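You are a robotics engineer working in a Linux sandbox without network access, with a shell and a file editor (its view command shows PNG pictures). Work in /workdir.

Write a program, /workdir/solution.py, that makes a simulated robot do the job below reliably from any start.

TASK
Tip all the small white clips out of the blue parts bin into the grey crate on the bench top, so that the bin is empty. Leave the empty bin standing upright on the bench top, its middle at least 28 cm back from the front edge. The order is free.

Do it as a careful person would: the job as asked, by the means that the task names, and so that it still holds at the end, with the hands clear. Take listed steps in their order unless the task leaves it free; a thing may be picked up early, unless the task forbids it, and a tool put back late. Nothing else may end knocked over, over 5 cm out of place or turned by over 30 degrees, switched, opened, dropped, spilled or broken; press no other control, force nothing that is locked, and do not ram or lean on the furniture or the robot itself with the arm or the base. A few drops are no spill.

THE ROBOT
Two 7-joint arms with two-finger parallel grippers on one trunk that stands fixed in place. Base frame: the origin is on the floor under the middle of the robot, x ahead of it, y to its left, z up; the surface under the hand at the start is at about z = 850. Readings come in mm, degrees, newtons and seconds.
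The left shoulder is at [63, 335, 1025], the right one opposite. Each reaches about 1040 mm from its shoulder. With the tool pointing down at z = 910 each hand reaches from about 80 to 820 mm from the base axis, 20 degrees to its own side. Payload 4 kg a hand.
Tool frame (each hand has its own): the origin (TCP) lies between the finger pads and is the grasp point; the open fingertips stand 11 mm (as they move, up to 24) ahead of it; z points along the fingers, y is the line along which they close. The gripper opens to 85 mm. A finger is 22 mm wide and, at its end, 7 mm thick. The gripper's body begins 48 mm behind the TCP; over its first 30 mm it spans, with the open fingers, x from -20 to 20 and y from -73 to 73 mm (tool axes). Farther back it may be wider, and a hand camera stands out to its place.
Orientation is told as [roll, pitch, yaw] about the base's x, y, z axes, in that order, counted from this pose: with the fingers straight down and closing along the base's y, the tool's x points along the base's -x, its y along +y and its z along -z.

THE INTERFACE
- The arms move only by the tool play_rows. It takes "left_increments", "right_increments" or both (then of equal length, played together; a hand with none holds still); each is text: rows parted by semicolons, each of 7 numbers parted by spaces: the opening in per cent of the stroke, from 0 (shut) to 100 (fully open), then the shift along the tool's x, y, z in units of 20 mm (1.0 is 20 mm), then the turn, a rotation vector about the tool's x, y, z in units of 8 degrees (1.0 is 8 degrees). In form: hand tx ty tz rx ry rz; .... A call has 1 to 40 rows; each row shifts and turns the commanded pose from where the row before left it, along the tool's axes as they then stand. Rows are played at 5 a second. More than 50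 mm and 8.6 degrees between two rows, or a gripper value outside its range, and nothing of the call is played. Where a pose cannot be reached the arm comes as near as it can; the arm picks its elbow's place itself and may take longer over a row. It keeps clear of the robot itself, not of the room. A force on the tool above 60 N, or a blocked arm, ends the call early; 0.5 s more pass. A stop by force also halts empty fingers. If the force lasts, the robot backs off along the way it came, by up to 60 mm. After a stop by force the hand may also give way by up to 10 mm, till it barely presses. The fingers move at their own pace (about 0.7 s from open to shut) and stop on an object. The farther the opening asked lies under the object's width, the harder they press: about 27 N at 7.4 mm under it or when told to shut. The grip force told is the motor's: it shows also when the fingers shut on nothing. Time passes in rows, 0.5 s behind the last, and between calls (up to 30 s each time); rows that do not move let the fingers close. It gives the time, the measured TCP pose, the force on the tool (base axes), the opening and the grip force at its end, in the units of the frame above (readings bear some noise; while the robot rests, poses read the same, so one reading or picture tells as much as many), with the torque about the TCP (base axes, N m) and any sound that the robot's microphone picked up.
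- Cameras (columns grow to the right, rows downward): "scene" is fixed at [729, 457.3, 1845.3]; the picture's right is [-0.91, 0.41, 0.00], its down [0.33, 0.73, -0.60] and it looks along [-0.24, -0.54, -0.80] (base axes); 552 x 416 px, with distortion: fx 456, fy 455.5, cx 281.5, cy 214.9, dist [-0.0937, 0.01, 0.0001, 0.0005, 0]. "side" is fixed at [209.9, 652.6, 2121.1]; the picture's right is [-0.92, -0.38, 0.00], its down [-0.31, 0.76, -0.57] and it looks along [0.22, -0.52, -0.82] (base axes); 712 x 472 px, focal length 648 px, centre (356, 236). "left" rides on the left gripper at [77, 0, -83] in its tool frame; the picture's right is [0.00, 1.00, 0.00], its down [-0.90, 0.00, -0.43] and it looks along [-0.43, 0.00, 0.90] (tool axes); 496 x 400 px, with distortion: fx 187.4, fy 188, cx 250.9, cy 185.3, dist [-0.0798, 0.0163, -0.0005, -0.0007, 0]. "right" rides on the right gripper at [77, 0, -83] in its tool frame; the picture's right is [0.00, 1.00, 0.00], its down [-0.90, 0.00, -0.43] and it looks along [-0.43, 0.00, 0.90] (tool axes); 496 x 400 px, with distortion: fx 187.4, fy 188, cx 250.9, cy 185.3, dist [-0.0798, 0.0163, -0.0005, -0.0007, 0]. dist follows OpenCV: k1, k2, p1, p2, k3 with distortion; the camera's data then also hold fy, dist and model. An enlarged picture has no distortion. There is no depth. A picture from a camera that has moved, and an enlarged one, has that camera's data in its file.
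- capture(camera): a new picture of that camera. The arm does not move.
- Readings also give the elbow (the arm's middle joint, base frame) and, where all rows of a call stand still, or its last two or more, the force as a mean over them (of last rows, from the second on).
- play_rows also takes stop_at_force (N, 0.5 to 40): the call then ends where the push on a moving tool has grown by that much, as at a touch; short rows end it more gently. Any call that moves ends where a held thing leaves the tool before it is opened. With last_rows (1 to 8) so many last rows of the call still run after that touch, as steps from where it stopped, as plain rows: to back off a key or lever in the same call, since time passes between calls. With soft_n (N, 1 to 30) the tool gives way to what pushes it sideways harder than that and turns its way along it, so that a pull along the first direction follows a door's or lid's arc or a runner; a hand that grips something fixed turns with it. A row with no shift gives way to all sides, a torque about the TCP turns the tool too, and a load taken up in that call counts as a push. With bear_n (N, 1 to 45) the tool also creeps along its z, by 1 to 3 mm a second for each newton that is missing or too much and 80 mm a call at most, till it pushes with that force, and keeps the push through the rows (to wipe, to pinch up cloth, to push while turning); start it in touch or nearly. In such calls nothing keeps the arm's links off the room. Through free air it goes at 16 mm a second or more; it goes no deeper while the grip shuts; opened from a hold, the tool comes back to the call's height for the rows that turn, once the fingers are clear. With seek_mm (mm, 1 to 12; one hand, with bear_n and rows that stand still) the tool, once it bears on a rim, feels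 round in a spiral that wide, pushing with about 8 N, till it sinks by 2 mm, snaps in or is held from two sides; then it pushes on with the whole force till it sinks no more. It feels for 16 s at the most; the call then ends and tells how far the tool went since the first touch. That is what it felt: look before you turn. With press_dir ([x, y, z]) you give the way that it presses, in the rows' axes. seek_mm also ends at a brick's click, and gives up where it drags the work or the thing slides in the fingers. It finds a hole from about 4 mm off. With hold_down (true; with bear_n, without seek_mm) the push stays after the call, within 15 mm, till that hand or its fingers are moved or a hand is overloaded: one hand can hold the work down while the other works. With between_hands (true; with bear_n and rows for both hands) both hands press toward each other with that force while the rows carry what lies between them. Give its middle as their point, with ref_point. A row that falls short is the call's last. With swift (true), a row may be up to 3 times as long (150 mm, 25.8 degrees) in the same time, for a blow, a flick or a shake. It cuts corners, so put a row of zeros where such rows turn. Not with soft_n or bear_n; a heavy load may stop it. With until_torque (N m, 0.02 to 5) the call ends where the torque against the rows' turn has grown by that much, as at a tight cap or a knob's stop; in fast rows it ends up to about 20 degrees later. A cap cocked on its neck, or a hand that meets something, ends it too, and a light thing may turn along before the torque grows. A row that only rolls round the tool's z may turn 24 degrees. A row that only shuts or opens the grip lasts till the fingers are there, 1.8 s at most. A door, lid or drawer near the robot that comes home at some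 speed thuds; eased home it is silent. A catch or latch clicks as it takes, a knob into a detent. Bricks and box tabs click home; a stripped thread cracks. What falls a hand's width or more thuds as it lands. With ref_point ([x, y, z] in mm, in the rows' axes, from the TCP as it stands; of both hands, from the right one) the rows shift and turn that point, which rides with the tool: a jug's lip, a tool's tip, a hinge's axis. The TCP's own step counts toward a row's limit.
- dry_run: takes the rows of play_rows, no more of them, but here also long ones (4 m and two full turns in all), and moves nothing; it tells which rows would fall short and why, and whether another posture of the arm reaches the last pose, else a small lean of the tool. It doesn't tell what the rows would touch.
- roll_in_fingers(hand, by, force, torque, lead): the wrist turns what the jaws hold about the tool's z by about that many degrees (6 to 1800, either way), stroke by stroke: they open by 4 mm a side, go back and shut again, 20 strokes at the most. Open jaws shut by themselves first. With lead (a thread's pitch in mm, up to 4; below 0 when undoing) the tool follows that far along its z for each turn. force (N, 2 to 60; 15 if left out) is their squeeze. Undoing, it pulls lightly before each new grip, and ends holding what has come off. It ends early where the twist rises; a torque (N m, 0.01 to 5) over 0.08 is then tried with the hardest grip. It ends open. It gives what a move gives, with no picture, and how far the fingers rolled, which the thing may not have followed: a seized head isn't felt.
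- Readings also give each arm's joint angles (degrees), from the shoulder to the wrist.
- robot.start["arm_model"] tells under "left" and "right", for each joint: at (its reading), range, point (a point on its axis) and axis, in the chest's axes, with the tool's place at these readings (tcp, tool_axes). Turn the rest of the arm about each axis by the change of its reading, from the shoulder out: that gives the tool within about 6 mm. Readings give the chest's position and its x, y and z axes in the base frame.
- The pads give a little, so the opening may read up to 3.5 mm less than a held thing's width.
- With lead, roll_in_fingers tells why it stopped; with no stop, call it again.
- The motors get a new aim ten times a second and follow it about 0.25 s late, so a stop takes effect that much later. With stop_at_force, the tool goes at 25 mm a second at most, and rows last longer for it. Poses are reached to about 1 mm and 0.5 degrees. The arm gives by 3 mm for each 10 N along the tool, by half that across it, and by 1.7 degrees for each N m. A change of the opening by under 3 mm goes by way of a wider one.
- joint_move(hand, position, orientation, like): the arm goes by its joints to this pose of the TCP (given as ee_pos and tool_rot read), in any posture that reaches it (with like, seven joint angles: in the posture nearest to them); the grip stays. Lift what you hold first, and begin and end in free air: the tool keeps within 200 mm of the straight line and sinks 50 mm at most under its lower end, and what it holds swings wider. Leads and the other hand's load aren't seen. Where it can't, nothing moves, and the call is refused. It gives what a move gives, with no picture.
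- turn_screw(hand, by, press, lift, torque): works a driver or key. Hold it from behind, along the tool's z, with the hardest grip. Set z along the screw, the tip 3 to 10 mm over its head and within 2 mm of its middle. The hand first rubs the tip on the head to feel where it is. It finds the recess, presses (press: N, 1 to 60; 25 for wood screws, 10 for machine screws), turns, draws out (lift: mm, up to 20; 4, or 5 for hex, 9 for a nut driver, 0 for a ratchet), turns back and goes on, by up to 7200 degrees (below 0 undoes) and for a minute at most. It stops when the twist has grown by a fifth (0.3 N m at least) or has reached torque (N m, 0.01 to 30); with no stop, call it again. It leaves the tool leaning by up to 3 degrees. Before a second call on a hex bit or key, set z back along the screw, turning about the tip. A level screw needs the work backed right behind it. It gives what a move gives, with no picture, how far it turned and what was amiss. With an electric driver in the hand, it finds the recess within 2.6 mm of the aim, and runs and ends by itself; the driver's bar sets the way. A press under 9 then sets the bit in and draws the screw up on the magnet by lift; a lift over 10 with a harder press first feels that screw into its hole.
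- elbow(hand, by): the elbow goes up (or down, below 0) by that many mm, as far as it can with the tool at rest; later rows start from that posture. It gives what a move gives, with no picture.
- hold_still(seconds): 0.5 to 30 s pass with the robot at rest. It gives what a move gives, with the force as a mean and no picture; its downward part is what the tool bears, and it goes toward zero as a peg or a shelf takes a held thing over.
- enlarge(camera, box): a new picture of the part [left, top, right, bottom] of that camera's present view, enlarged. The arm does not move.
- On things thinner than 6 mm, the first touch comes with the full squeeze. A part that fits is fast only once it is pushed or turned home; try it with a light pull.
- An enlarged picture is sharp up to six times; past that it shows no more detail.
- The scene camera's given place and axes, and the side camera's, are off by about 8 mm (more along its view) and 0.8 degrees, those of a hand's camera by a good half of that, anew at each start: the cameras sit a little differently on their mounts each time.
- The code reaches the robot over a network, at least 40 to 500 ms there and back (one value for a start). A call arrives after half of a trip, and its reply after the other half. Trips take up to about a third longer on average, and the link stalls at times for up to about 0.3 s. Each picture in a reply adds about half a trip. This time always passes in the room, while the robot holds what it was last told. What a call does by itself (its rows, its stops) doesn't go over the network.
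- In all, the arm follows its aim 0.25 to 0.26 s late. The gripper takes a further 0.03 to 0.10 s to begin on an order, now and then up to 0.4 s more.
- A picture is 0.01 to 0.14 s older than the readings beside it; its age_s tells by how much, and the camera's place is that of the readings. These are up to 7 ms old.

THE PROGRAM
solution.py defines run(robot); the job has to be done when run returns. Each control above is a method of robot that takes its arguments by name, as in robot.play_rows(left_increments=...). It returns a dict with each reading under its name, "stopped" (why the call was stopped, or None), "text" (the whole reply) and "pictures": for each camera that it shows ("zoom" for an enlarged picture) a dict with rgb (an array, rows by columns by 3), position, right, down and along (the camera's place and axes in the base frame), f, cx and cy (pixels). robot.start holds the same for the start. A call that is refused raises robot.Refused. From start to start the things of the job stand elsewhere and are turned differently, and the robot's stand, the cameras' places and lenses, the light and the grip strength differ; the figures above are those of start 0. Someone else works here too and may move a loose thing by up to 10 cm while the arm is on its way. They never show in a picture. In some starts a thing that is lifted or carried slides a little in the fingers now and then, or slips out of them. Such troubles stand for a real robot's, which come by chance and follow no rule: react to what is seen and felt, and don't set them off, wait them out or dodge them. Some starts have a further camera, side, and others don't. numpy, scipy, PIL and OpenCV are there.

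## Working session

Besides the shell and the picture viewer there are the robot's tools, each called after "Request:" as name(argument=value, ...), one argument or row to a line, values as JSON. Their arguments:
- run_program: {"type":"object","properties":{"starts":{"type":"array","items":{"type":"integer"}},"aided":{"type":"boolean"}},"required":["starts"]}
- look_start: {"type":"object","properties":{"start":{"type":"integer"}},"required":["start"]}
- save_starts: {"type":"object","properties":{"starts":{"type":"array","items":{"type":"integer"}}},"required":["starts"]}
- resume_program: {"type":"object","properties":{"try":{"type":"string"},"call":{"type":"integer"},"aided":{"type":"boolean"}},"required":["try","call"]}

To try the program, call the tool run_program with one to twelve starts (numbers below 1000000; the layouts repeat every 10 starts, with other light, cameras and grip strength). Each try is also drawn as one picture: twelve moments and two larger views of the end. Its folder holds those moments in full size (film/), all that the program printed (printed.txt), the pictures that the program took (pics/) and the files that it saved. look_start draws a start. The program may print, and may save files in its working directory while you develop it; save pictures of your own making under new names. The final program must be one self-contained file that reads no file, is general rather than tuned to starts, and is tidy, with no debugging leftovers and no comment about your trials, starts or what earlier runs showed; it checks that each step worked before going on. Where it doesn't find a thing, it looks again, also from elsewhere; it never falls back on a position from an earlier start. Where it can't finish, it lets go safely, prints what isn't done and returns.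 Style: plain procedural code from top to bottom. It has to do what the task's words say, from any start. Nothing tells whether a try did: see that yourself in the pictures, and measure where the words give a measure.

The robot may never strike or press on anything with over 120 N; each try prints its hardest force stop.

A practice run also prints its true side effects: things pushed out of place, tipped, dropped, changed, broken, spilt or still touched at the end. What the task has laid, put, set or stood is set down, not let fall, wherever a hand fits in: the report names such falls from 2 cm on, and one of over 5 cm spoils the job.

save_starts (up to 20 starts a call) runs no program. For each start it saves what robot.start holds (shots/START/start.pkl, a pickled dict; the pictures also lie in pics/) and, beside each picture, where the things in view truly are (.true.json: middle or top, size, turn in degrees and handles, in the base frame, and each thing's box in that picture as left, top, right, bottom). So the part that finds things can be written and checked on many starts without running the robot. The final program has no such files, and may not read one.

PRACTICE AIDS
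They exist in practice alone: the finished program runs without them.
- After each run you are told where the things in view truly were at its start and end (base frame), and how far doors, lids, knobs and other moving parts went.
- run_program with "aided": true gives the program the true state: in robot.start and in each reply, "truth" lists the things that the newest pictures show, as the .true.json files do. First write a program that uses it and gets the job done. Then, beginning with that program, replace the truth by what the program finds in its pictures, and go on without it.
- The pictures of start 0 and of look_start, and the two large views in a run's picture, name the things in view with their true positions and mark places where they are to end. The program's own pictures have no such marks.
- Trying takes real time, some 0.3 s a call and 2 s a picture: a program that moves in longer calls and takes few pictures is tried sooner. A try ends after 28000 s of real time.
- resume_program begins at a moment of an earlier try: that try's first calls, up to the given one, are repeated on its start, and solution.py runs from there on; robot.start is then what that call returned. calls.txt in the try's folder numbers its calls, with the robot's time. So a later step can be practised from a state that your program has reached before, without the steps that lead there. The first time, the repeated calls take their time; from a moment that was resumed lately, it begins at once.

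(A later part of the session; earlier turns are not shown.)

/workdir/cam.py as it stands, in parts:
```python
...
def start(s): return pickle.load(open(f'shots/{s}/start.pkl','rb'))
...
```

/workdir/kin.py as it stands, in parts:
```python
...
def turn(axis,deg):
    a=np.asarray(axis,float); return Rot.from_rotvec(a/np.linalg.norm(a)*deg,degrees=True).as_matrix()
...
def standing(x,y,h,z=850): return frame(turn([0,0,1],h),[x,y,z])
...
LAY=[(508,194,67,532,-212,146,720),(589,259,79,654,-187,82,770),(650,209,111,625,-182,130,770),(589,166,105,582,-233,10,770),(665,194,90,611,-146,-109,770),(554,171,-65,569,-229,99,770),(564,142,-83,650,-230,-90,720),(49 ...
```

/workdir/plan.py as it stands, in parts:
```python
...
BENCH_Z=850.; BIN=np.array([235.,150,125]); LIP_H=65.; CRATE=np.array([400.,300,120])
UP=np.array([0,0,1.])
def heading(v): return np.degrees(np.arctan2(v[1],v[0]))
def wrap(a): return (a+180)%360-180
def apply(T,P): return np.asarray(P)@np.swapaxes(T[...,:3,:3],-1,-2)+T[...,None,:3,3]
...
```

View /workdir/pics/o.png

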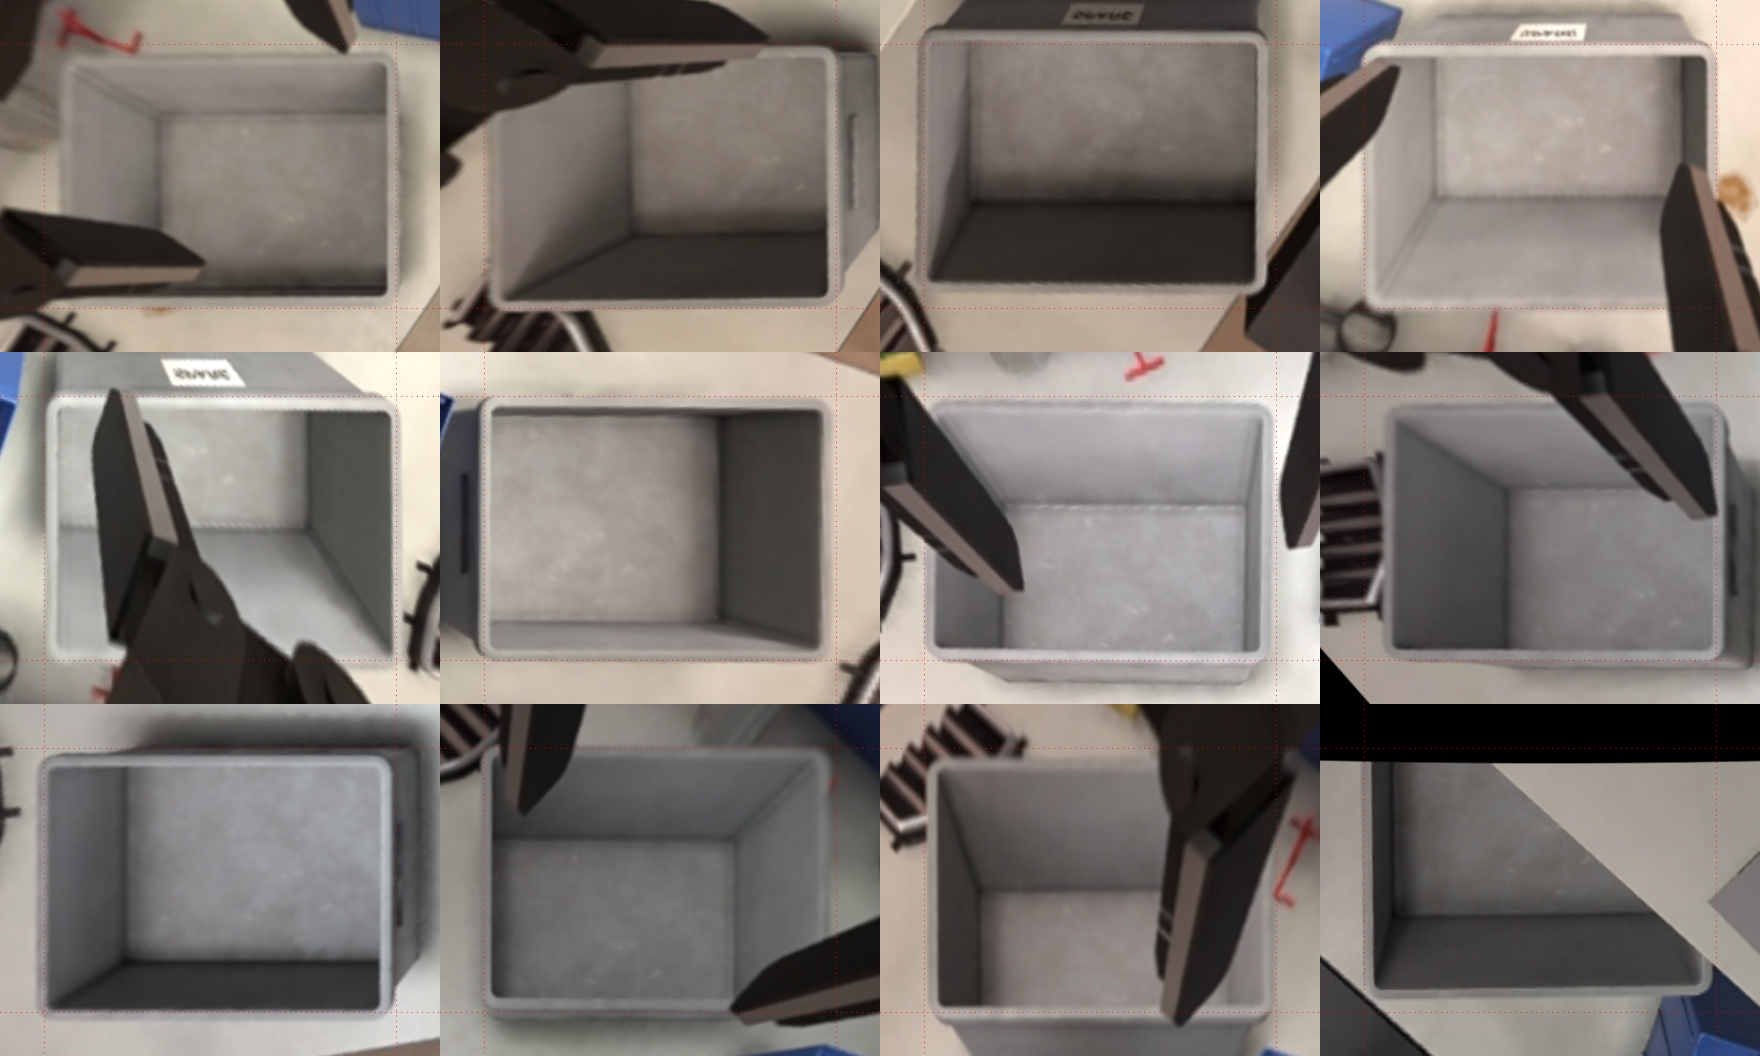

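View /workdir/pics/z.png

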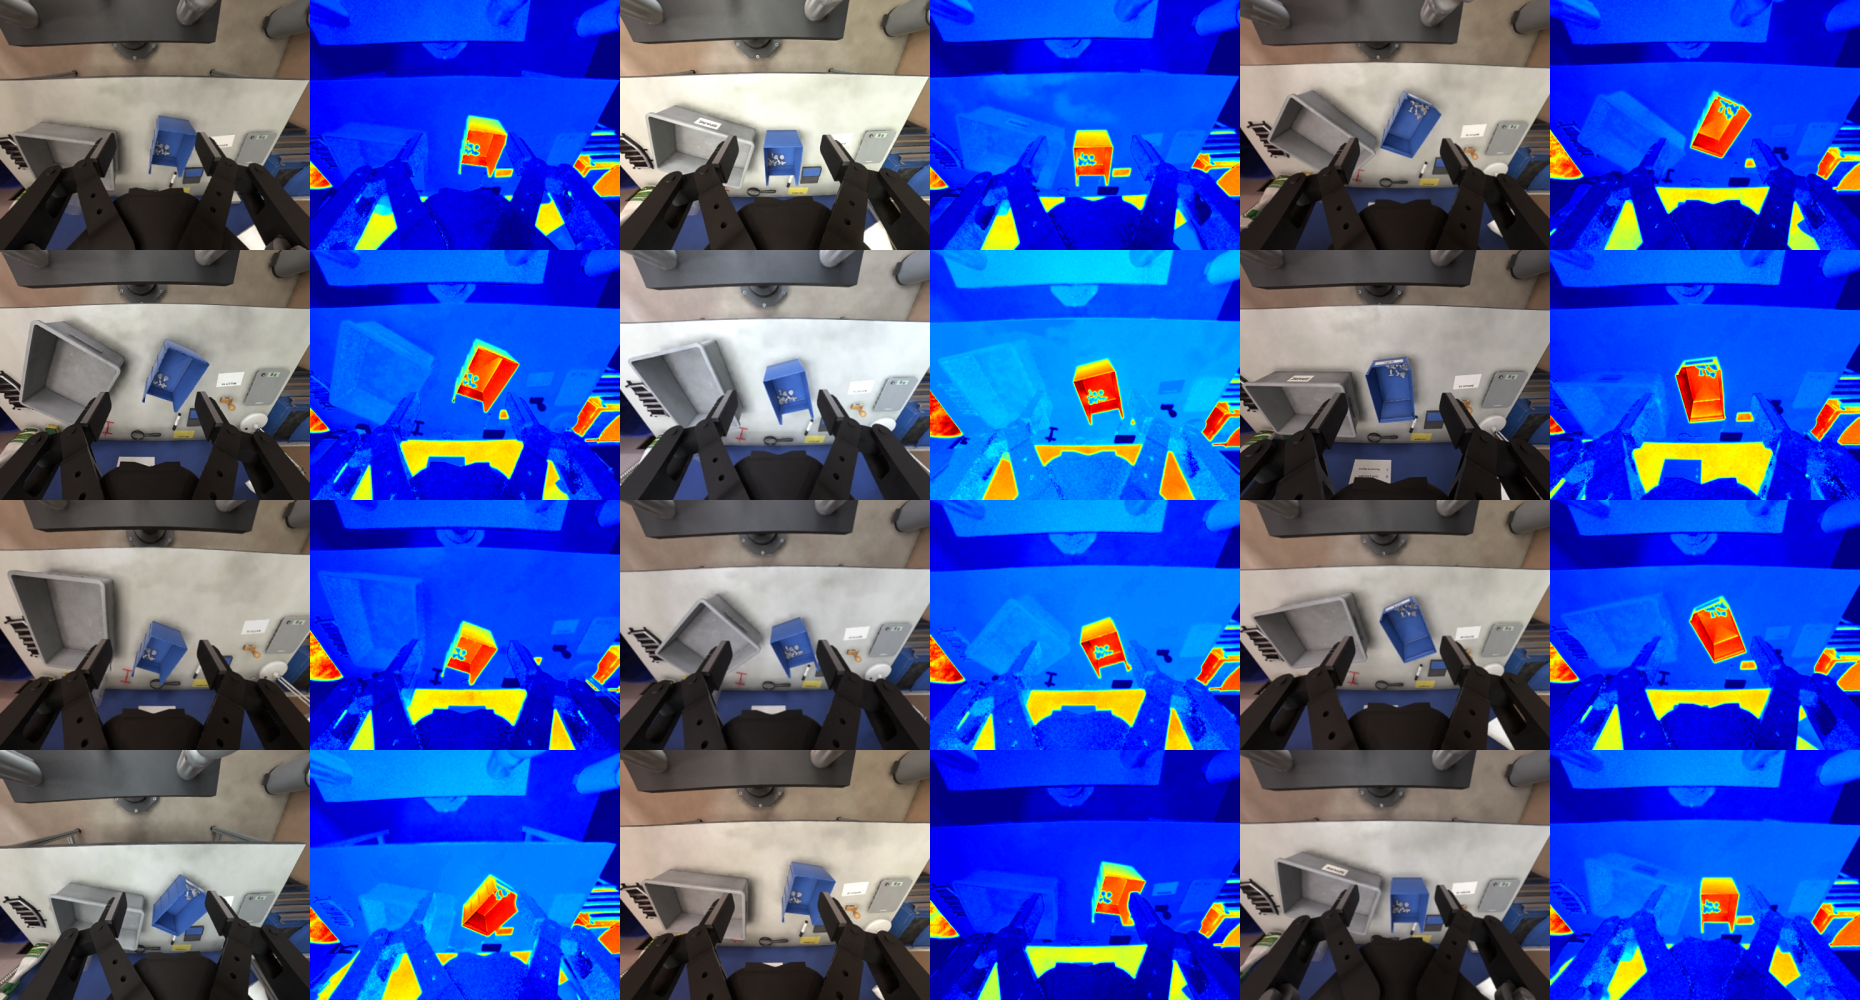

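```bash
cd /workdir; ls; cat > see.py <<'E'
import cv2
import numpy as np
from scipy import ndimage
from scipy.spatial.transform import Rotation
from kin import *
from plan import BENCH_Z, BIN, LIP_H, CRATE, UP, heading, wrap, apply, raised
BENCH_DEPTH=780.

def view_of(picture):
    """A picture freed of its distortion and colour cast, with its projection matrix."""
    K = np.array([[picture["f"], 0, picture["cx"]], [0, picture.get("fy") or picture["f"], picture["cy"]], [0, 0, 1]])
    dist = picture.get("dist")
    dist = np.zeros(5) if dist is None else np.array(dist, float)
    rgb = cv2.undistort(np.ascontiguousarray(picture["rgb"][..., :3]), K, dist).astype(np.float32)
    grey = rgb.mean(2)
    pale = (grey > np.percentile(grey, 60)) & (np.ptp(rgb, axis=2) < 0.25 * grey)
    white = np.percentile(rgb[pale], 60, axis=0) if pale.sum() > 500 else np.full(3, 180.0)
    rgb /= white.astype(np.float32)
    R = np.array([picture["right"], picture["down"], picture["along"]], float)
    eye = np.array(picture["position"], float)
    soft = cv2.GaussianBlur(rgb, (0, 0), 0.7)
    blue = (soft[..., 2] - soft[..., 0]) / (soft[..., 2] + soft[..., 0] + 0.08)
    return dict(rgb=rgb, grey=soft.mean(2), blue=blue, eye=eye, P=K @ np.c_[R, -R @ eye])


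def sample(view, image, points, outside=0.0):
    """The image's values where a grid of points appears in the view."""
    h = (points @ view["P"][:, :3].T + view["P"][:, 3]).astype(np.float32)
    uv = np.where(h[..., 2:] > 1, h[..., :2] / np.maximum(h[..., 2:], 1), -9).astype(np.float32)
    return cv2.remap(image, uv, None, cv2.INTER_LINEAR, borderValue=(outside,) * 3)


def grid(xs, ys, z):
    X, Y = np.meshgrid(xs, ys, indexing="ij")
    return np.stack([X, Y, np.full(X.shape, z)], -1)


def place_of(view, z):
    """Where the ray of every pixel meets the level z; far away where it never does."""
    v, u = np.indices(view["grey"].shape)
    rays = np.stack([u, v, np.ones_like(u)], -1) @ np.linalg.inv(view["P"][:, :3]).T
    return view["eye"] + rays * ((z - view["eye"][2]) / np.minimum(rays[..., 2:], -1e-3))


def find_bench(views):
    """The bench's frame: on its front edge, x pointing back. None if no long edge shows."""
    xs, best = np.arange(80.0, 520.0, 2.0), (0.12, None)
    for angle in np.arange(-15, 15.1, 0.5):
        T = standing(0, 0, angle, 0)
        points = apply(T, grid(xs, np.arange(-450.0, 451.0, 10.0), BENCH_Z))
        step = 0
        for view in views:
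            light = np.minimum(sample(view, view["rgb"][..., 2], points, np.nan), 1.0) ** 2
            rise = np.nan_to_num(light[4:] - light[:-4])
            step = step + np.clip(rise, -0.5, 0.5).mean(1) / len(views)
        step = ndimage.gaussian_filter1d(step, 1.5)
        if step.max() > best[0]:
            best = (step.max(), T @ standing(xs[step.argmax() + 2], 0, 0))
    return best[1], best[0]


def climb(score, x, steps, halvings):
    """Pattern search for the greatest score near x."""
    x, steps = np.array(x, float), np.array(steps, float)
    best = score(x)
    for _ in range(halvings):
        for _ in range(12):
            before = x
            for move in np.vstack([np.diag(steps), -np.diag(steps)]):
                value = score(x + move)
                if value > best:
                    best, x = value, x + move
            if x is before:
                break
            value = score(2 * x - before)
            if value > best:
                best, x = value, 2 * x - before
        steps /= 2
    return best, x


def bin_faces():
    l, w, h = BIN / [2, 2, 1]
    sides = [[(-l, y, 0), (l, y, 0), (l, y, h), (-l, y, h)] for y in (-w, w)]
    ends = [[(x, -w, 0), (x, w, 0), (x, w, top), (x, -w, top)] for x, top in ((-l, h), (l, LIP_H))]
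    return np.array(sides + ends + [[(-l, -w, 0), (l, -w, 0), (l, w, 0), (-l, w, 0)]])

FACES = bin_faces()

def outline(view, faces):
    """The pixels that the faces cover, as a mask and the part of the picture it belongs to."""
    polygons = []
    for h in faces @ view["P"][:, :3].T + view["P"][:, 3]:
        if h[:, 2].min() < 8:
            kept = []
            for a, b in zip(h, np.roll(h, -1, 0)):
                if a[2] >= 8:
                    kept.append(a)
                if (a[2] >= 8) != (b[2] >= 8):
                    kept.append(a + (b - a) * (8 - a[2]) / (b[2] - a[2]))
            h = np.array(kept).reshape(-1, 3)
        if len(h):
            polygons.append(h[:, :2] / h[:, 2:])
    corners = np.vstack(polygons) if polygons else np.zeros((1, 2))
    size = np.array(view["grey"].shape[::-1])
    low = np.clip(corners.min(0) - 2, 0, size - 1).astype(int)
    high = np.clip(corners.max(0) + 3, low + 1, size).astype(int)
    mask = np.zeros((high - low)[::-1], np.uint8)
    for polygon in polygons:
        cv2.fillConvexPoly(mask, np.round((polygon - low) * 16).astype(np.int32), 1, cv2.LINE_8, 4)
    return mask, (slice(low[1], high[1]), slice(low[0], high[0]))


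def bin_evidence(view, bench):
    """Per pixel: +1 for the bin's blue, -1 for anything else, 0 for fingers and for blue beyond the bench top."""
    evidence = np.clip((view["blue"] - 0.16) / 0.08, -1, 1)
    dark = cv2.dilate(((view["grey"] < 0.3) & (view["blue"] < 0.12)).astype(np.uint8), np.ones((3, 3))) > 0
    evidence[dark & (evidence < 0)] = 0
    depth = apply(np.linalg.inv(bench), place_of(view, BENCH_Z))[..., 0]
    evidence[(depth > BENCH_DEPTH - 25) & (evidence > 0)] = 0
    return evidence


def bin_match(views, evidences, pose):
    """The blue that a bin at this pose explains, less the other colours under its outline, in pixels."""
    total = 0.0
    for view, evidence in zip(views, evidences):
        mask, part = outline(view, apply(pose, FACES))
        total += cv2.sumElems(evidence[part] * mask)[0]
    return total


def bin_agreement(views, evidences, pose):
    """How well the outline and the blue round it agree: 1 where they are the same."""
    both = either = 0
    for view, evidence in zip(views, evidences):
        mask, part = outline(view, apply(pose, FACES))
        drawn = np.zeros(evidence.shape, bool)
        drawn[part] = mask
        near = cv2.dilate(drawn.astype(np.uint8), np.ones((25, 25))) > 0
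        blue = ndimage.binary_fill_holes(evidence > 0)
        both += (drawn & blue).sum()
        either += (near & blue | drawn & (evidence < 0)).sum()
    return both / max(either, 500)


def find_bin(views, bench):
    """The pose of the upright bin (x toward its low wall) and how well it fits."""
    evidences = [bin_evidence(view, bench) for view in views]
    xs, ys = np.arange(60.0, 700.0, 10.0), np.arange(-650.0, 651.0, 10.0)
    votes = sum(ndimage.uniform_filter(sample(view, evidence, apply(bench, grid(xs, ys, z))), 13)
                for view, evidence in zip(views, evidences) for z in (10.0, 50.0, 90.0))
    i, j = np.unravel_index(votes.argmax(), votes.shape)
    x, y, _ = apply(bench, [[xs[i], ys[j], 0]])[0]

    def score(p):
        return bin_match(views, evidences, standing(*p))

    rough = sorted((climb(score, [x, y, yaw], [16, 16, 12], 2) for yaw in range(0, 360, 45)), key=lambda fit: -fit[0])
    starts = [rough[0][1], rough[1][1], rough[0][1] + [0, 0, 180]]
    _, p = max((climb(score, p, [6, 6, 4], 4) for p in starts), key=lambda fit: fit[0])
    return standing(*p), bin_agreement(views, evidences, standing(*p))


def find_crate(views, bench):
    """The crate's pose from the edges of its rim, and the strength of its weakest side."""
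    cell = 3.0
    xs, ys = np.arange(-60.0, 850.0, cell), np.arange(-800.0, 801.0, cell)
    points = apply(bench, grid(xs, ys, CRATE[2]))
    slopes = []
    for view in views:
        grey = sample(view, np.log(view["grey"] + 0.1), points, np.nan)
        plain = (np.abs(view["blue"]) < 0.1) & (view["grey"] > 0.2)
        weight = sample(view, cv2.erode(plain.astype(np.float32), np.ones((3, 3))), points)
        gx, gy = np.nan_to_num(np.gradient(grey))
        size = np.hypot(gx, gy) + 1e-6
        strength = weight * size / (size + 0.03)
        slopes.append(np.dstack([strength, strength * (gx * gx - gy * gy) / size ** 2, strength * 2 * gx * gy / size ** 2]))
    field = cv2.GaussianBlur(np.mean(slopes, 0).astype(np.float32), (0, 0), 1.3)
    half = (CRATE[:2] / 2 - 9) / cell
    centre = np.array(field.shape[:2]) / 2
    best = (-1,)
    for yaw in np.arange(0, 180, 2.5):
        R = turn(UP, yaw)[:2, :2]
        along = np.cos(np.radians(2 * yaw)) * field[..., 1] + np.sin(np.radians(2 * yaw)) * field[..., 2]
        reach = np.arange(-290, 291.0)
        at = (np.stack(np.meshgrid(reach, reach, indexing="ij"), -1) @ R.T + centre).astype(np.float32)
        along = cv2.remap(along, at[..., 1], at[..., 0], cv2.INTER_LINEAR)
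        a, b = np.round(half).astype(int)
        ends = np.maximum(cv2.blur(along, (2 * b - 8, 5)), 0) ** 0.5
        sides = np.maximum(cv2.blur(-along, (5, 2 * a - 8)), 0) ** 0.5
        four = np.array([np.roll(ends, a, 0), np.roll(ends, -a, 0), np.roll(sides, b, 1), np.roll(sides, -b, 1)])
        total = four.mean(0)
        i, j = np.unravel_index(total.argmax(), total.shape)
        if total[i, j] > best[0]:
            best = (total[i, j], four[:, i, j].min(), at[i, j] * cell + [xs[0], ys[0]], yaw)
    return bench @ standing(*best[2], best[3], 0), best[:2]
E
cat > tsee.py <<'E'
from see import *
import cam,time,sys
E=[]
for s in range(int(sys.argv[1]),int(sys.argv[2])):
    d=cam.start(s); L=LAY[s%10]; t=time.time()
    V={c:view_of(p) for c,p in d['pictures'].items()}; H=[V['left'],V['right']]
    bench,q=find_bench(H); t1=time.time()
    B,qb=find_bin(H,bench); t2=time.time()
    K,qk=find_crate(H,bench); t3=time.time()
    K2,qk2=find_crate(list(V.values()),bench)
    ek=lambda K:'%4.0f %4.0f %5.1f'%(K[0,3]-L[3],K[1,3]-L[4],(heading(K[:,0])-L[5]+90)%180-90)
    print('%2d edge %4.0f %4.1f q%.2f | bin %4.0f %4.0f %6.1f q%.2f | crate %s q%.2f %.2f | all %s q%.2f %.2f | %.1f %.1f %.1f'%(s,bench[0,3]-L[6]+470,heading(bench[:,0]),q,B[0,3]-L[0],B[1,3]-L[1],wrap(heading(B[:,0])-L[2]+90),qb,ek(K),*qk,ek(K2),*qk2,t1-t,t2-t1,t3-t2))
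E
python3 tsee.py 0 40
```

```text
cam.py
exp2.py
exp_body.py
kin.py
mont.py
ov.py
ov2.py
pics
plan.py
runs
shots
solution.py
start0
study.py
 0 edge    2  0.0 q0.36 | bin    2   -3    0.0 q0.89 | crate   -7    6  -1.0 q0.63 0.44 | all   10    9  -1.0 q0.56 0.51 | 0.2 0.1 0.6
 1 edge   -2  0.0 q0.36 | bin   -1   -8    2.0 q0.89 | crate  -15   -1   0.5 q0.59 0.47 | all  -14    5   0.5 q0.62 0.46 | 0.2 0.1 0.6
 2 edge   -0  0.5 q0.36 | bin    4    7    1.0 q0.88 | crate   -7    4   0.5 q0.59 0.49 | all    1   20  -2.0 q0.62 0.54 | 0.2 0.1 0.6
 3 edge    2  0.0 q0.38 | bin    6    2    0.0 q0.89 | crate   -4   -0   0.0 q0.60 0.44 | all   -2    2   2.5 q0.55 0.41 | 0.2 0.1 0.6
 4 edge    2  0.0 q0.40 | bin    8    3    2.0 q0.86 | crate   -2   -2  -1.0 q0.60 0.38 | all    1   -1  -1.0 q0.63 0.53 | 0.2 0.1 0.6
 5 edge    4  0.0 q0.39 | bin    2    5   -1.0 q0.85 | crate   -5   14   1.0 q0.61 0.49 | all   -3    5   1.0 q0.67 0.54 | 0.2 0.1 0.6
 6 edge    2  0.0 q0.36 | bin    6    4    2.0 q0.86 | crate    1   12   0.0 q0.59 0.45 | all    4   12   0.0 q0.56 0.34 | 0.2 0.1 0.6
 7 edge    2  0.0 q0.38 | bin    2    0    1.0 q0.90 | crate   -6    7   0.5 q0.58 0.43 | all    0    2  -2.0 q0.53 0.39 | 0.2 0.1 0.6
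 8 edge    6  0.0 q0.41 | bin    9   10   -1.0 q0.89 | crate   -0    4  -3.0 q0.55 0.49 | all   -3    3  -0.5 q0.56 0.47 | 0.2 0.1 0.6
 9 edge    4 -0.5 q0.36 | bin    7  -10    1.0 q0.82 | crate   -2   -1  -1.0 q0.61 0.43 | all   -1    5  -1.0 q0.54 0.49 | 0.2 0.1 0.6
10 edge    4  0.0 q0.32 | bin    4   -2    0.0 q0.89 | crate   -1   -4  -1.0 q0.61 0.44 | all    9   11  -1.0 q0.60 0.53 | 0.2 0.1 0.6
11 edge    2 -0.5 q0.29 | bin    8   -1    1.0 q0.87 | crate   -2    4   0.0 q0.62 0.50 | all   -1   10   0.0 q0.61 0.57 | 0.2 0.1 0.6
12 edge    2  0.0 q0.40 | bin    4    2    0.0 q0.86 | crate   -6    7   0.0 q0.58 0.32 | all    0    8   0.0 q0.65 0.45 | 0.2 0.1 0.6
13 edge    8  0.0 q0.35 | bin   10    4   -0.0 q0.87 | crate    7    4   0.0 q0.61 0.44 | all    1    1   2.5 q0.57 0.54 | 0.2 0.1 0.6
14 edge    2  0.0 q0.40 | bin    8    8    1.5 q0.88 | crate   -3    4  -1.0 q0.62 0.43 | all    3   -4  -1.0 q0.54 0.39 | 0.2 0.1 0.7
15 edge   -2  0.0 q0.32 | bin   -0    1   -2.0 q0.85 | crate   -9    5   1.0 q0.57 0.38 | all   -3    6   1.0 q0.61 0.49 | 0.3 0.1 0.7
16 edge    8  1.0 q0.20 | bin   10   -5    1.0 q0.88 | crate  -13  -19   1.0 q0.55 0.44 | all   -7   -4   1.0 q0.60 0.53 | 0.2 0.1 0.7
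17 edge    6  0.0 q0.38 | bin    4    0    0.0 q0.89 | crate   -2   -1   0.5 q0.60 0.44 | all   -2   -1   0.5 q0.62 0.47 | 0.2 0.1 0.6
18 edge    4  0.0 q0.41 | bin    9    8    1.0 q0.91 | crate    7    0  -0.5 q0.64 0.57 | all    4    1  -0.5 q0.59 0.48 | 0.2 0.1 0.6
19 edge   -0 -1.0 q0.27 | bin    6   -7    1.0 q0.84 | crate   -6   -9  -1.5 q0.63 0.50 | all   -3   -7   1.0 q0.62 0.55 | 0.2 0.1 0.8
20 edge    4  0.0 q0.29 | bin    4   -4    1.0 q0.89 | crate   -4    2  -1.0 q0.62 0.42 | all   -9   13   1.5 q0.57 0.36 | 0.3 0.1 0.7
21 edge    6  0.0 q0.37 | bin    9   -3    3.0 q0.85 | crate   -7   -1   0.5 q0.63 0.46 | all    2   -3   0.5 q0.60 0.53 | 0.3 0.1 0.8
22 edge    2  0.5 q0.29 | bin    7    2    0.0 q0.88 | crate   -4    1   0.5 q0.61 0.46 | all    3    7   0.5 q0.61 0.50 | 0.2 0.1 0.8
23 edge    2  0.0 q0.40 | bin    8    2    0.5 q0.91 | crate  -10   -4   0.0 q0.57 0.39 | all    8   -1   0.0 q0.61 0.54 | 0.5 0.1 0.9
24 edge    2 -0.5 q0.27 | bin    3   -3    0.0 q0.87 | crate  -10   -1   1.0 q0.59 0.42 | all   -5   -1  -1.5 q0.55 0.49 | 0.3 0.1 0.9
25 edge    2  0.5 q0.33 | bin    6    7    1.0 q0.88 | crate    2    2   1.5 q0.65 0.47 | all   -1    1   1.5 q0.67 0.58 | 0.3 0.1 0.8
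26 edge    8  0.5 q0.20 | bin    3    3    1.0 q0.86 | crate    3    9   0.5 q0.68 0.59 | all    3    9   0.5 q0.60 0.39 | 0.3 0.1 0.9
27 edge    0  0.0 q0.36 | bin   -1    2    2.0 q0.90 | crate   -6    1   0.5 q0.58 0.34 | all  -10   -1   3.0 q0.47 0.21 | 0.2 0.1 0.8
28 edge   14  1.0 q0.22 | bin    7   11    3.0 q0.86 | crate   -0   18  -2.0 q0.55 0.45 | all   -4    4  -2.0 q0.50 0.36 | 0.3 0.1 0.8
29 edge   -6  0.0 q0.31 | bin    0   -2    1.0 q0.86 | crate  -11   -2  -0.5 q0.61 0.48 | all   -4   -0  -0.5 q0.64 0.58 | 0.3 0.1 0.8
30 edge   -4  0.0 q0.30 | bin    1    2   -1.0 q0.89 | crate  -10    0  -1.0 q0.58 0.35 | all   -4   14  -1.0 q0.55 0.33 | 0.3 0.1 0.8
31 edge    8  1.0 q0.26 | bin   10   -1    2.0 q0.88 | crate   -9    0  -1.0 q0.58 0.43 | all    3    1  -1.0 q0.60 0.45 | 0.3 0.1 0.8
32 edge    2  0.0 q0.39 | bin    6    2    0.0 q0.87 | crate   -7    3   0.0 q0.56 0.42 | all   -4   13   0.0 q0.53 0.44 | 0.3 0.1 1.0
33 edge    0  0.0 q0.39 | bin    4   -3    0.5 q0.87 | crate   -3   -3   0.0 q0.62 0.49 | all   -1    4   0.0 q0.63 0.59 | 0.3 0.1 1.0
34 edge    4  0.0 q0.35 | bin    5   -1    3.5 q0.84 | crate   -7    6  -1.0 q0.58 0.40 | all   -3   -1  -1.0 q0.61 0.54 | 0.3 0.1 0.8
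35 edge    4  0.0 q0.33 | bin    8    4   -0.0 q0.90 | crate   -3    5   1.0 q0.64 0.55 | all   -2    2   1.0 q0.67 0.53 | 0.3 0.1 0.8
36 edge   -2  0.5 q0.34 | bin    3    4    1.0 q0.89 | crate   -1   -0   0.5 q0.67 0.60 | all   -1    3   0.5 q0.62 0.41 | 0.3 0.1 0.8
37 edge    6  0.0 q0.37 | bin    6   -0    1.0 q0.90 | crate    0    1   0.5 q0.58 0.32 | all   -2   -1   0.5 q0.53 0.36 | 0.3 0.1 0.8
38 edge    2 -0.5 q0.26 | bin   -4    1    3.0 q0.87 | crate   -9    6  -1.0 q0.59 0.50 | all    3    4  -1.0 q0.57 0.46 | 0.5 0.3 1.1
39 edge    0  0.0 q0.26 | bin    9    3   -1.0 q0.82 | crate   -1    0  -0.5 q0.59 0.38 | all   -3    7  -0.5 q0.57 0.46 | 0.3 0.2 1.5
```

```bash
cd /workdir && ls && cat kin.py && cat plan.py
```

```text
cam.py
exp2.py
exp_body.py
kin.py
mont.py
ov.py
ov2.py
pics
plan.py
runs
see.py
shots
solution.py
start0
study.py
tsee.py
import numpy as np
from scipy.spatial.transform import Rotation as Rot
DOWN=np.diag([-1.,1,-1])
def turn(axis,deg):
    a=np.asarray(axis,float); return Rot.from_rotvec(a/np.linalg.norm(a)*deg,degrees=True).as_matrix()
def frame(R,p):
    T=np.eye(4); T[:3,:3]=R; T[:3,3]=p; return T
def standing(x,y,h,z=850): return frame(turn([0,0,1],h),[x,y,z])
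def tool_pose(r,h):
    return frame(Rot.from_euler('xyz',r[h+'_tool_rot'],degrees=True).as_matrix()@DOWN,r[h+'_ee_pos'])
def arm_of(start,hand):
    m=start['arm_model'][hand]; C=np.array(start['chest axes']).T; o=np.array(start['chest position'])
    ax=np.array(m['axis'])@C.T; ax/=np.linalg.norm(ax,axis=1,keepdims=True)
    R=Rot.from_matrix(C@np.array(m['tool_axes']).T).as_matrix()
    return dict(at=np.array(m['at']),lim=np.array(m['range']),pt=np.array(m['point'])@C.T+o,ax=ax,tool=frame(R,C@m['tcp']+o))
def forward(arm,q):
    n=len(q); R=np.tile(np.eye(3),(n,1,1)); t=np.zeros((n,3)); pts=[];axs=[]
    for j in range(7):
        p=R@arm['pt'][j]+t; pts.append(p); axs.append(R@arm['ax'][j])
        R=R@Rot.from_rotvec(np.outer(np.radians(q[:,j]-arm['at'][j]),arm['ax'][j])).as_matrix()
        t=p-R@arm['pt'][j]
    return R@arm['tool'][:3,:3],R@arm['tool'][:3,3]+t,np.stack(pts,1),np.stack(axs,1)
def follow(arm,q,T,iters=4,centre=0.0):
    q=q.copy(); lim=arm['lim']
    for _ in range(iters):
        R,p,pts,axs=forward(arm,q)
        e=np.hstack([(T[:,:3,3]-p)/300,Rot.from_matrix(T[:,:3,:3]@R.transpose(0,2,1)).as_rotvec()])
        J=np.concatenate([np.cross(axs,p[:,None]-pts)/300,axs],2).transpose(0,2,1)
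        Ji=J.transpose(0,2,1)@np.linalg.inv(J@J.transpose(0,2,1)+1e-3*np.eye(6))
        push=np.radians(np.clip(lim[:,0]+25-q,0,None)-np.clip(q-lim[:,1]+25,0,None))*centre
        dq=np.degrees((Ji@(e[...,None]-J@push[...,None]))[...,0]+push)
        dq*=np.minimum(1,20/(np.abs(dq).max(1,keepdims=True)+1e-9))
        q=np.clip(q+dq,lim[:,0],lim[:,1])
    R,p,pts,axs=forward(arm,q)
    err=np.linalg.norm(T[:,:3,3]-p,axis=1)+300*Rot.from_matrix(T[:,:3,:3]@R.transpose(0,2,1)).magnitude()
    return q,err,pts
def grasp_back(sig,a,d=20,v=0):
    s,c=np.sin(np.radians(a)),np.cos(np.radians(a))
    z=np.array([0,sig*s,-c]); x=np.array([0,sig*c,s])
    return frame(np.c_[x,np.cross(z,x),z],[-116,-sig*v,125-d*c])
def grasp_side(sig,a,d=20,u=-40):
    s,c=np.sin(np.radians(a)),np.cos(np.radians(a))
    z=np.array([s,0,-c]); x=np.array([c,0,s])
    return frame(np.c_[x,np.cross(z,x),z],[u,sig*73.5,125-d*c])
def tipped(phi,theta):
    return turn([-np.sin(np.radians(phi)),np.cos(np.radians(phi)),0],theta)
LAY=[(508,194,67,532,-212,146,720),(589,259,79,654,-187,82,770),(650,209,111,625,-182,130,770),(589,166,105,582,-233,10,770),(665,194,90,611,-146,-109,770),(554,171,-65,569,-229,99,770),(564,142,-83,650,-230,-90,720),(495,234,-114,584,-145,47,720),(623,297,-124,701,-79,78,820),(668,66,67,528,-262,-7,720)]
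from kin import *
BENCH_Z=850.; BIN=np.array([235.,150,125]); LIP_H=65.; CRATE=np.array([400.,300,120])
UP=np.array([0,0,1.])
def heading(v): return np.degrees(np.arctan2(v[1],v[0]))
def wrap(a): return (a+180)%360-180
def apply(T,P): return np.asarray(P)@np.swapaxes(T[...,:3,:3],-1,-2)+T[...,None,:3,3]
def raised(T,dz): return frame(T[:3,:3],T[:3,3]+dz*UP)
def bin_spheres():
    l,w,h=BIN/[2,2,1]; P=[]
    for y in(-w,w):
        for z in(0,h): P+=[(x,y,z) for x in np.linspace(-l,l,9)]
        for x in(-l,l): P+=[(x,y,z) for z in np.linspace(0,h,5)[1:-1]]
    for x,z in((l,0),(l,LIP_H),(-l,0),(-l,h)): P+=[(x,y,z) for y in np.linspace(-w,w,6)[1:-1]]
    return np.c_[P,np.zeros(len(P))]
BINS=bin_spheres()
HAND=np.array([(0,0,0,22),(0,35,-45,25),(0,-35,-45,25),(0,0,-85,48),(82,0,-95,30),(-45,0,-95,30),(0,0,-135,48),(65,0,-185,45),(0,0,-190,48),(0,0,-250,48),(0,0,-310,55)],float)
def grasp(wall,side,slant):
    n=np.array([np.cos(np.radians(wall)),np.sin(np.radians(wall)),0]); t=side*np.cross(UP,n)
    s,c=np.sin(np.radians(slant)),np.cos(np.radians(slant))
    z=t*s-UP*c; x=t*c+UP*s; depth=36-20*s/c
    p=n*(BIN/2-1.5)+UP*(BIN[2]-depth*c)
    return frame(np.c_[x,np.cross(z,x),z],p)
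def floor_under(P,r,crate,edge):
    L=np.abs(apply(np.linalg.inv(crate),P)[...,:2])-CRATE[:2]/2
    out=np.linalg.norm(np.maximum(L,0),axis=-1)+np.minimum(L.max(-1),0)
    gap=np.maximum(np.maximum(out,-out-22)-22,0)
    wall=np.where(gap<=r,BENCH_Z+CRATE[2]+22+np.sqrt(np.maximum(r*r-gap*gap,0)),0)
    return np.maximum(wall,BENCH_Z+np.where(out<0,55,70)+r)
TH=np.arange(0,121,5.)
def pour_path(B,G,phi,swing,crate,edge,late):
    spout=np.array([117,0,65.]) if phi==0 else np.array([117,np.sign(phi)*50,65.]) if abs(phi)<60 else np.array([85,np.sign(phi)*73,110.])
    k=np.clip(TH/late,0,1)
    R=Rot.from_rotvec(np.outer(k*swing,UP),degrees=True).as_matrix()@B[:3,:3]@Rot.from_rotvec(np.outer(TH,[-np.sin(np.radians(phi)),np.cos(np.radians(phi)),0]),degrees=True).as_matrix()
    out=R[-1]@UP; out[2]=0; out/=np.linalg.norm(out)
    k=np.clip(TH/75,0,1)[:,None]
    L=(1-k)*apply(B,[spout])+k*(crate[:3,3]-30*out); L[:,2]=0
    P=np.tile(np.eye(4),(len(TH),1,1)); P[:,:3,:3]=R; P[:,:3,3]=L-R@spout
    S=np.vstack([BINS,np.c_[apply(G,HAND[:,:3]),HAND[:,3]]])
    W=apply(P,S[:,:3]); need=(floor_under(W,S[:,3],crate,edge)-W[...,2]).max(1)
    i=np.arange(len(TH)); z=(need[None]-15*np.maximum(np.abs(i[:,None]-i)-1,0)).max(1)
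    P[:,2,3]+=z
    lift=[raised(B,d) for d in np.linspace(0,P[0,2,3]-B[2,3],4)[:-1]]
    return np.concatenate([lift,P]),z
def survey(arm,B,crate,edge,slants=(0,20,40)):
    C=[];PP=[]
    for wall,phis in((90,(0,-45,-75)),(-90,(0,45,75)),(180,(0,45,-45))):
      for side in(1,-1):
        for slant in slants:
            G=grasp(wall,side,slant); T=raised(B@G,90)
            if wall!=180 and slant and G[0,2]<0: continue
            seeds=np.array([[30,10,0,70,0,100,j] for j in(-120,0,120)]+[[-20,35,-55,80,20,80,j] for j in(-120,0,120)],float)
            q,err,_=follow(arm,seeds,np.tile(T,(len(seeds),1,1)),25,0.1)
            ok=err<2; qs=[]
            for qq in q[ok]:
                if all(np.abs(qq-o).max()>25 for o in qs): qs.append(qq)
            if not qs: continue
            for phi in phis:
                z=B[:3,:3]@tipped(phi,TH[-1])@G[:3,2]
                for head in range(-135,1,15):
                    swing=wrap(head-heading(z))
                    if abs(swing)>150: continue
                    P,zz=pour_path(B,G,phi,swing,crate,edge,100)
                    for qq in qs: C.append((wall,side,slant,phi,head,round(swing),round(zz[20]-850)));PP.append((P,G,qq))
    T=np.array([p[0]@p[1] for p in PP]); q=np.array([p[2] for p in PP]); q0=q.copy(); n=len(q)
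    worst=np.zeros(n); marg=np.full(n,999.); jump=np.zeros(n); clear=np.full(n,999.)
    for k in range(T.shape[1]):
        q1,err,pts=follow(arm,q,T[:,k],3 if k else 6,0.05); 
        if k: jump=np.maximum(jump,np.abs(q1-q).max(1))
        q=q1
        worst=np.maximum(worst,err); marg=np.minimum(marg,np.minimum(q-arm['lim'][:,0],arm['lim'][:,1]-q).min(1))
        links=np.stack([pts[:,3]+f*(pts[:,5]-pts[:,3]) for f in np.linspace(0,1,5)],1)
        clear=np.minimum(clear,(links[...,2]-floor_under(links,55,crate,edge)).min(1)+20)
        allp=np.concatenate([links,apply(T[:,k],HAND[:,:3]),apply(T[:,k]@np.linalg.inv(np.array([p[1] for p in PP])),BINS[::3,:3])],1); r=np.r_[[55]*5,HAND[:,3],BINS[::3,3]]
        clear=np.minimum(clear,(np.hypot(np.maximum(edge+510-allp[...,0],0),np.maximum(1270-allp[...,2],0))-r).min(1)-20)
    return C,worst,marg,jump,clear,q0,q
if __name__=='__main__':
    import pickle
    np.set_printoptions(precision=0,suppress=True,linewidth=200)
    arm=arm_of(pickle.load(open('shots/0/start.pkl','rb')),'left')
    for li,(bx,by,byaw,cx,cy,cyaw,bc) in enumerate(LAY):
        C,worst,marg,jump,clear,q0,q=survey(arm,standing(bx,by,byaw-90),standing(cx,cy,cyaw),bc-470)
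        print('layout',li,len(C))
        res=[]
        for key in sorted({(c[0],c[2],abs(c[3])) for c in C}):
            idx=[i for i,c in enumerate(C) if (c[0],c[2],abs(c[3]))==key and worst[i]<3 and jump[i]<20 and clear[i]>0]
            if idx:
                sc=lambda i:min(marg[i],25)-jump[i]-C[i][-1]/10
                i=max(idx,key=sc); res.append((sc(i),'   %s n%d marg %.0f jump %.0f clear %.0f %s'%(C[i],len(idx),marg[i],jump[i],clear[i],q[i])))
        res.sort(reverse=True)
        for k,(s,t) in enumerate(res):
            if k<3 or (', 0, ' in t.split(')')[0][:17] and k<12): print('%.0f'%s,t)
```

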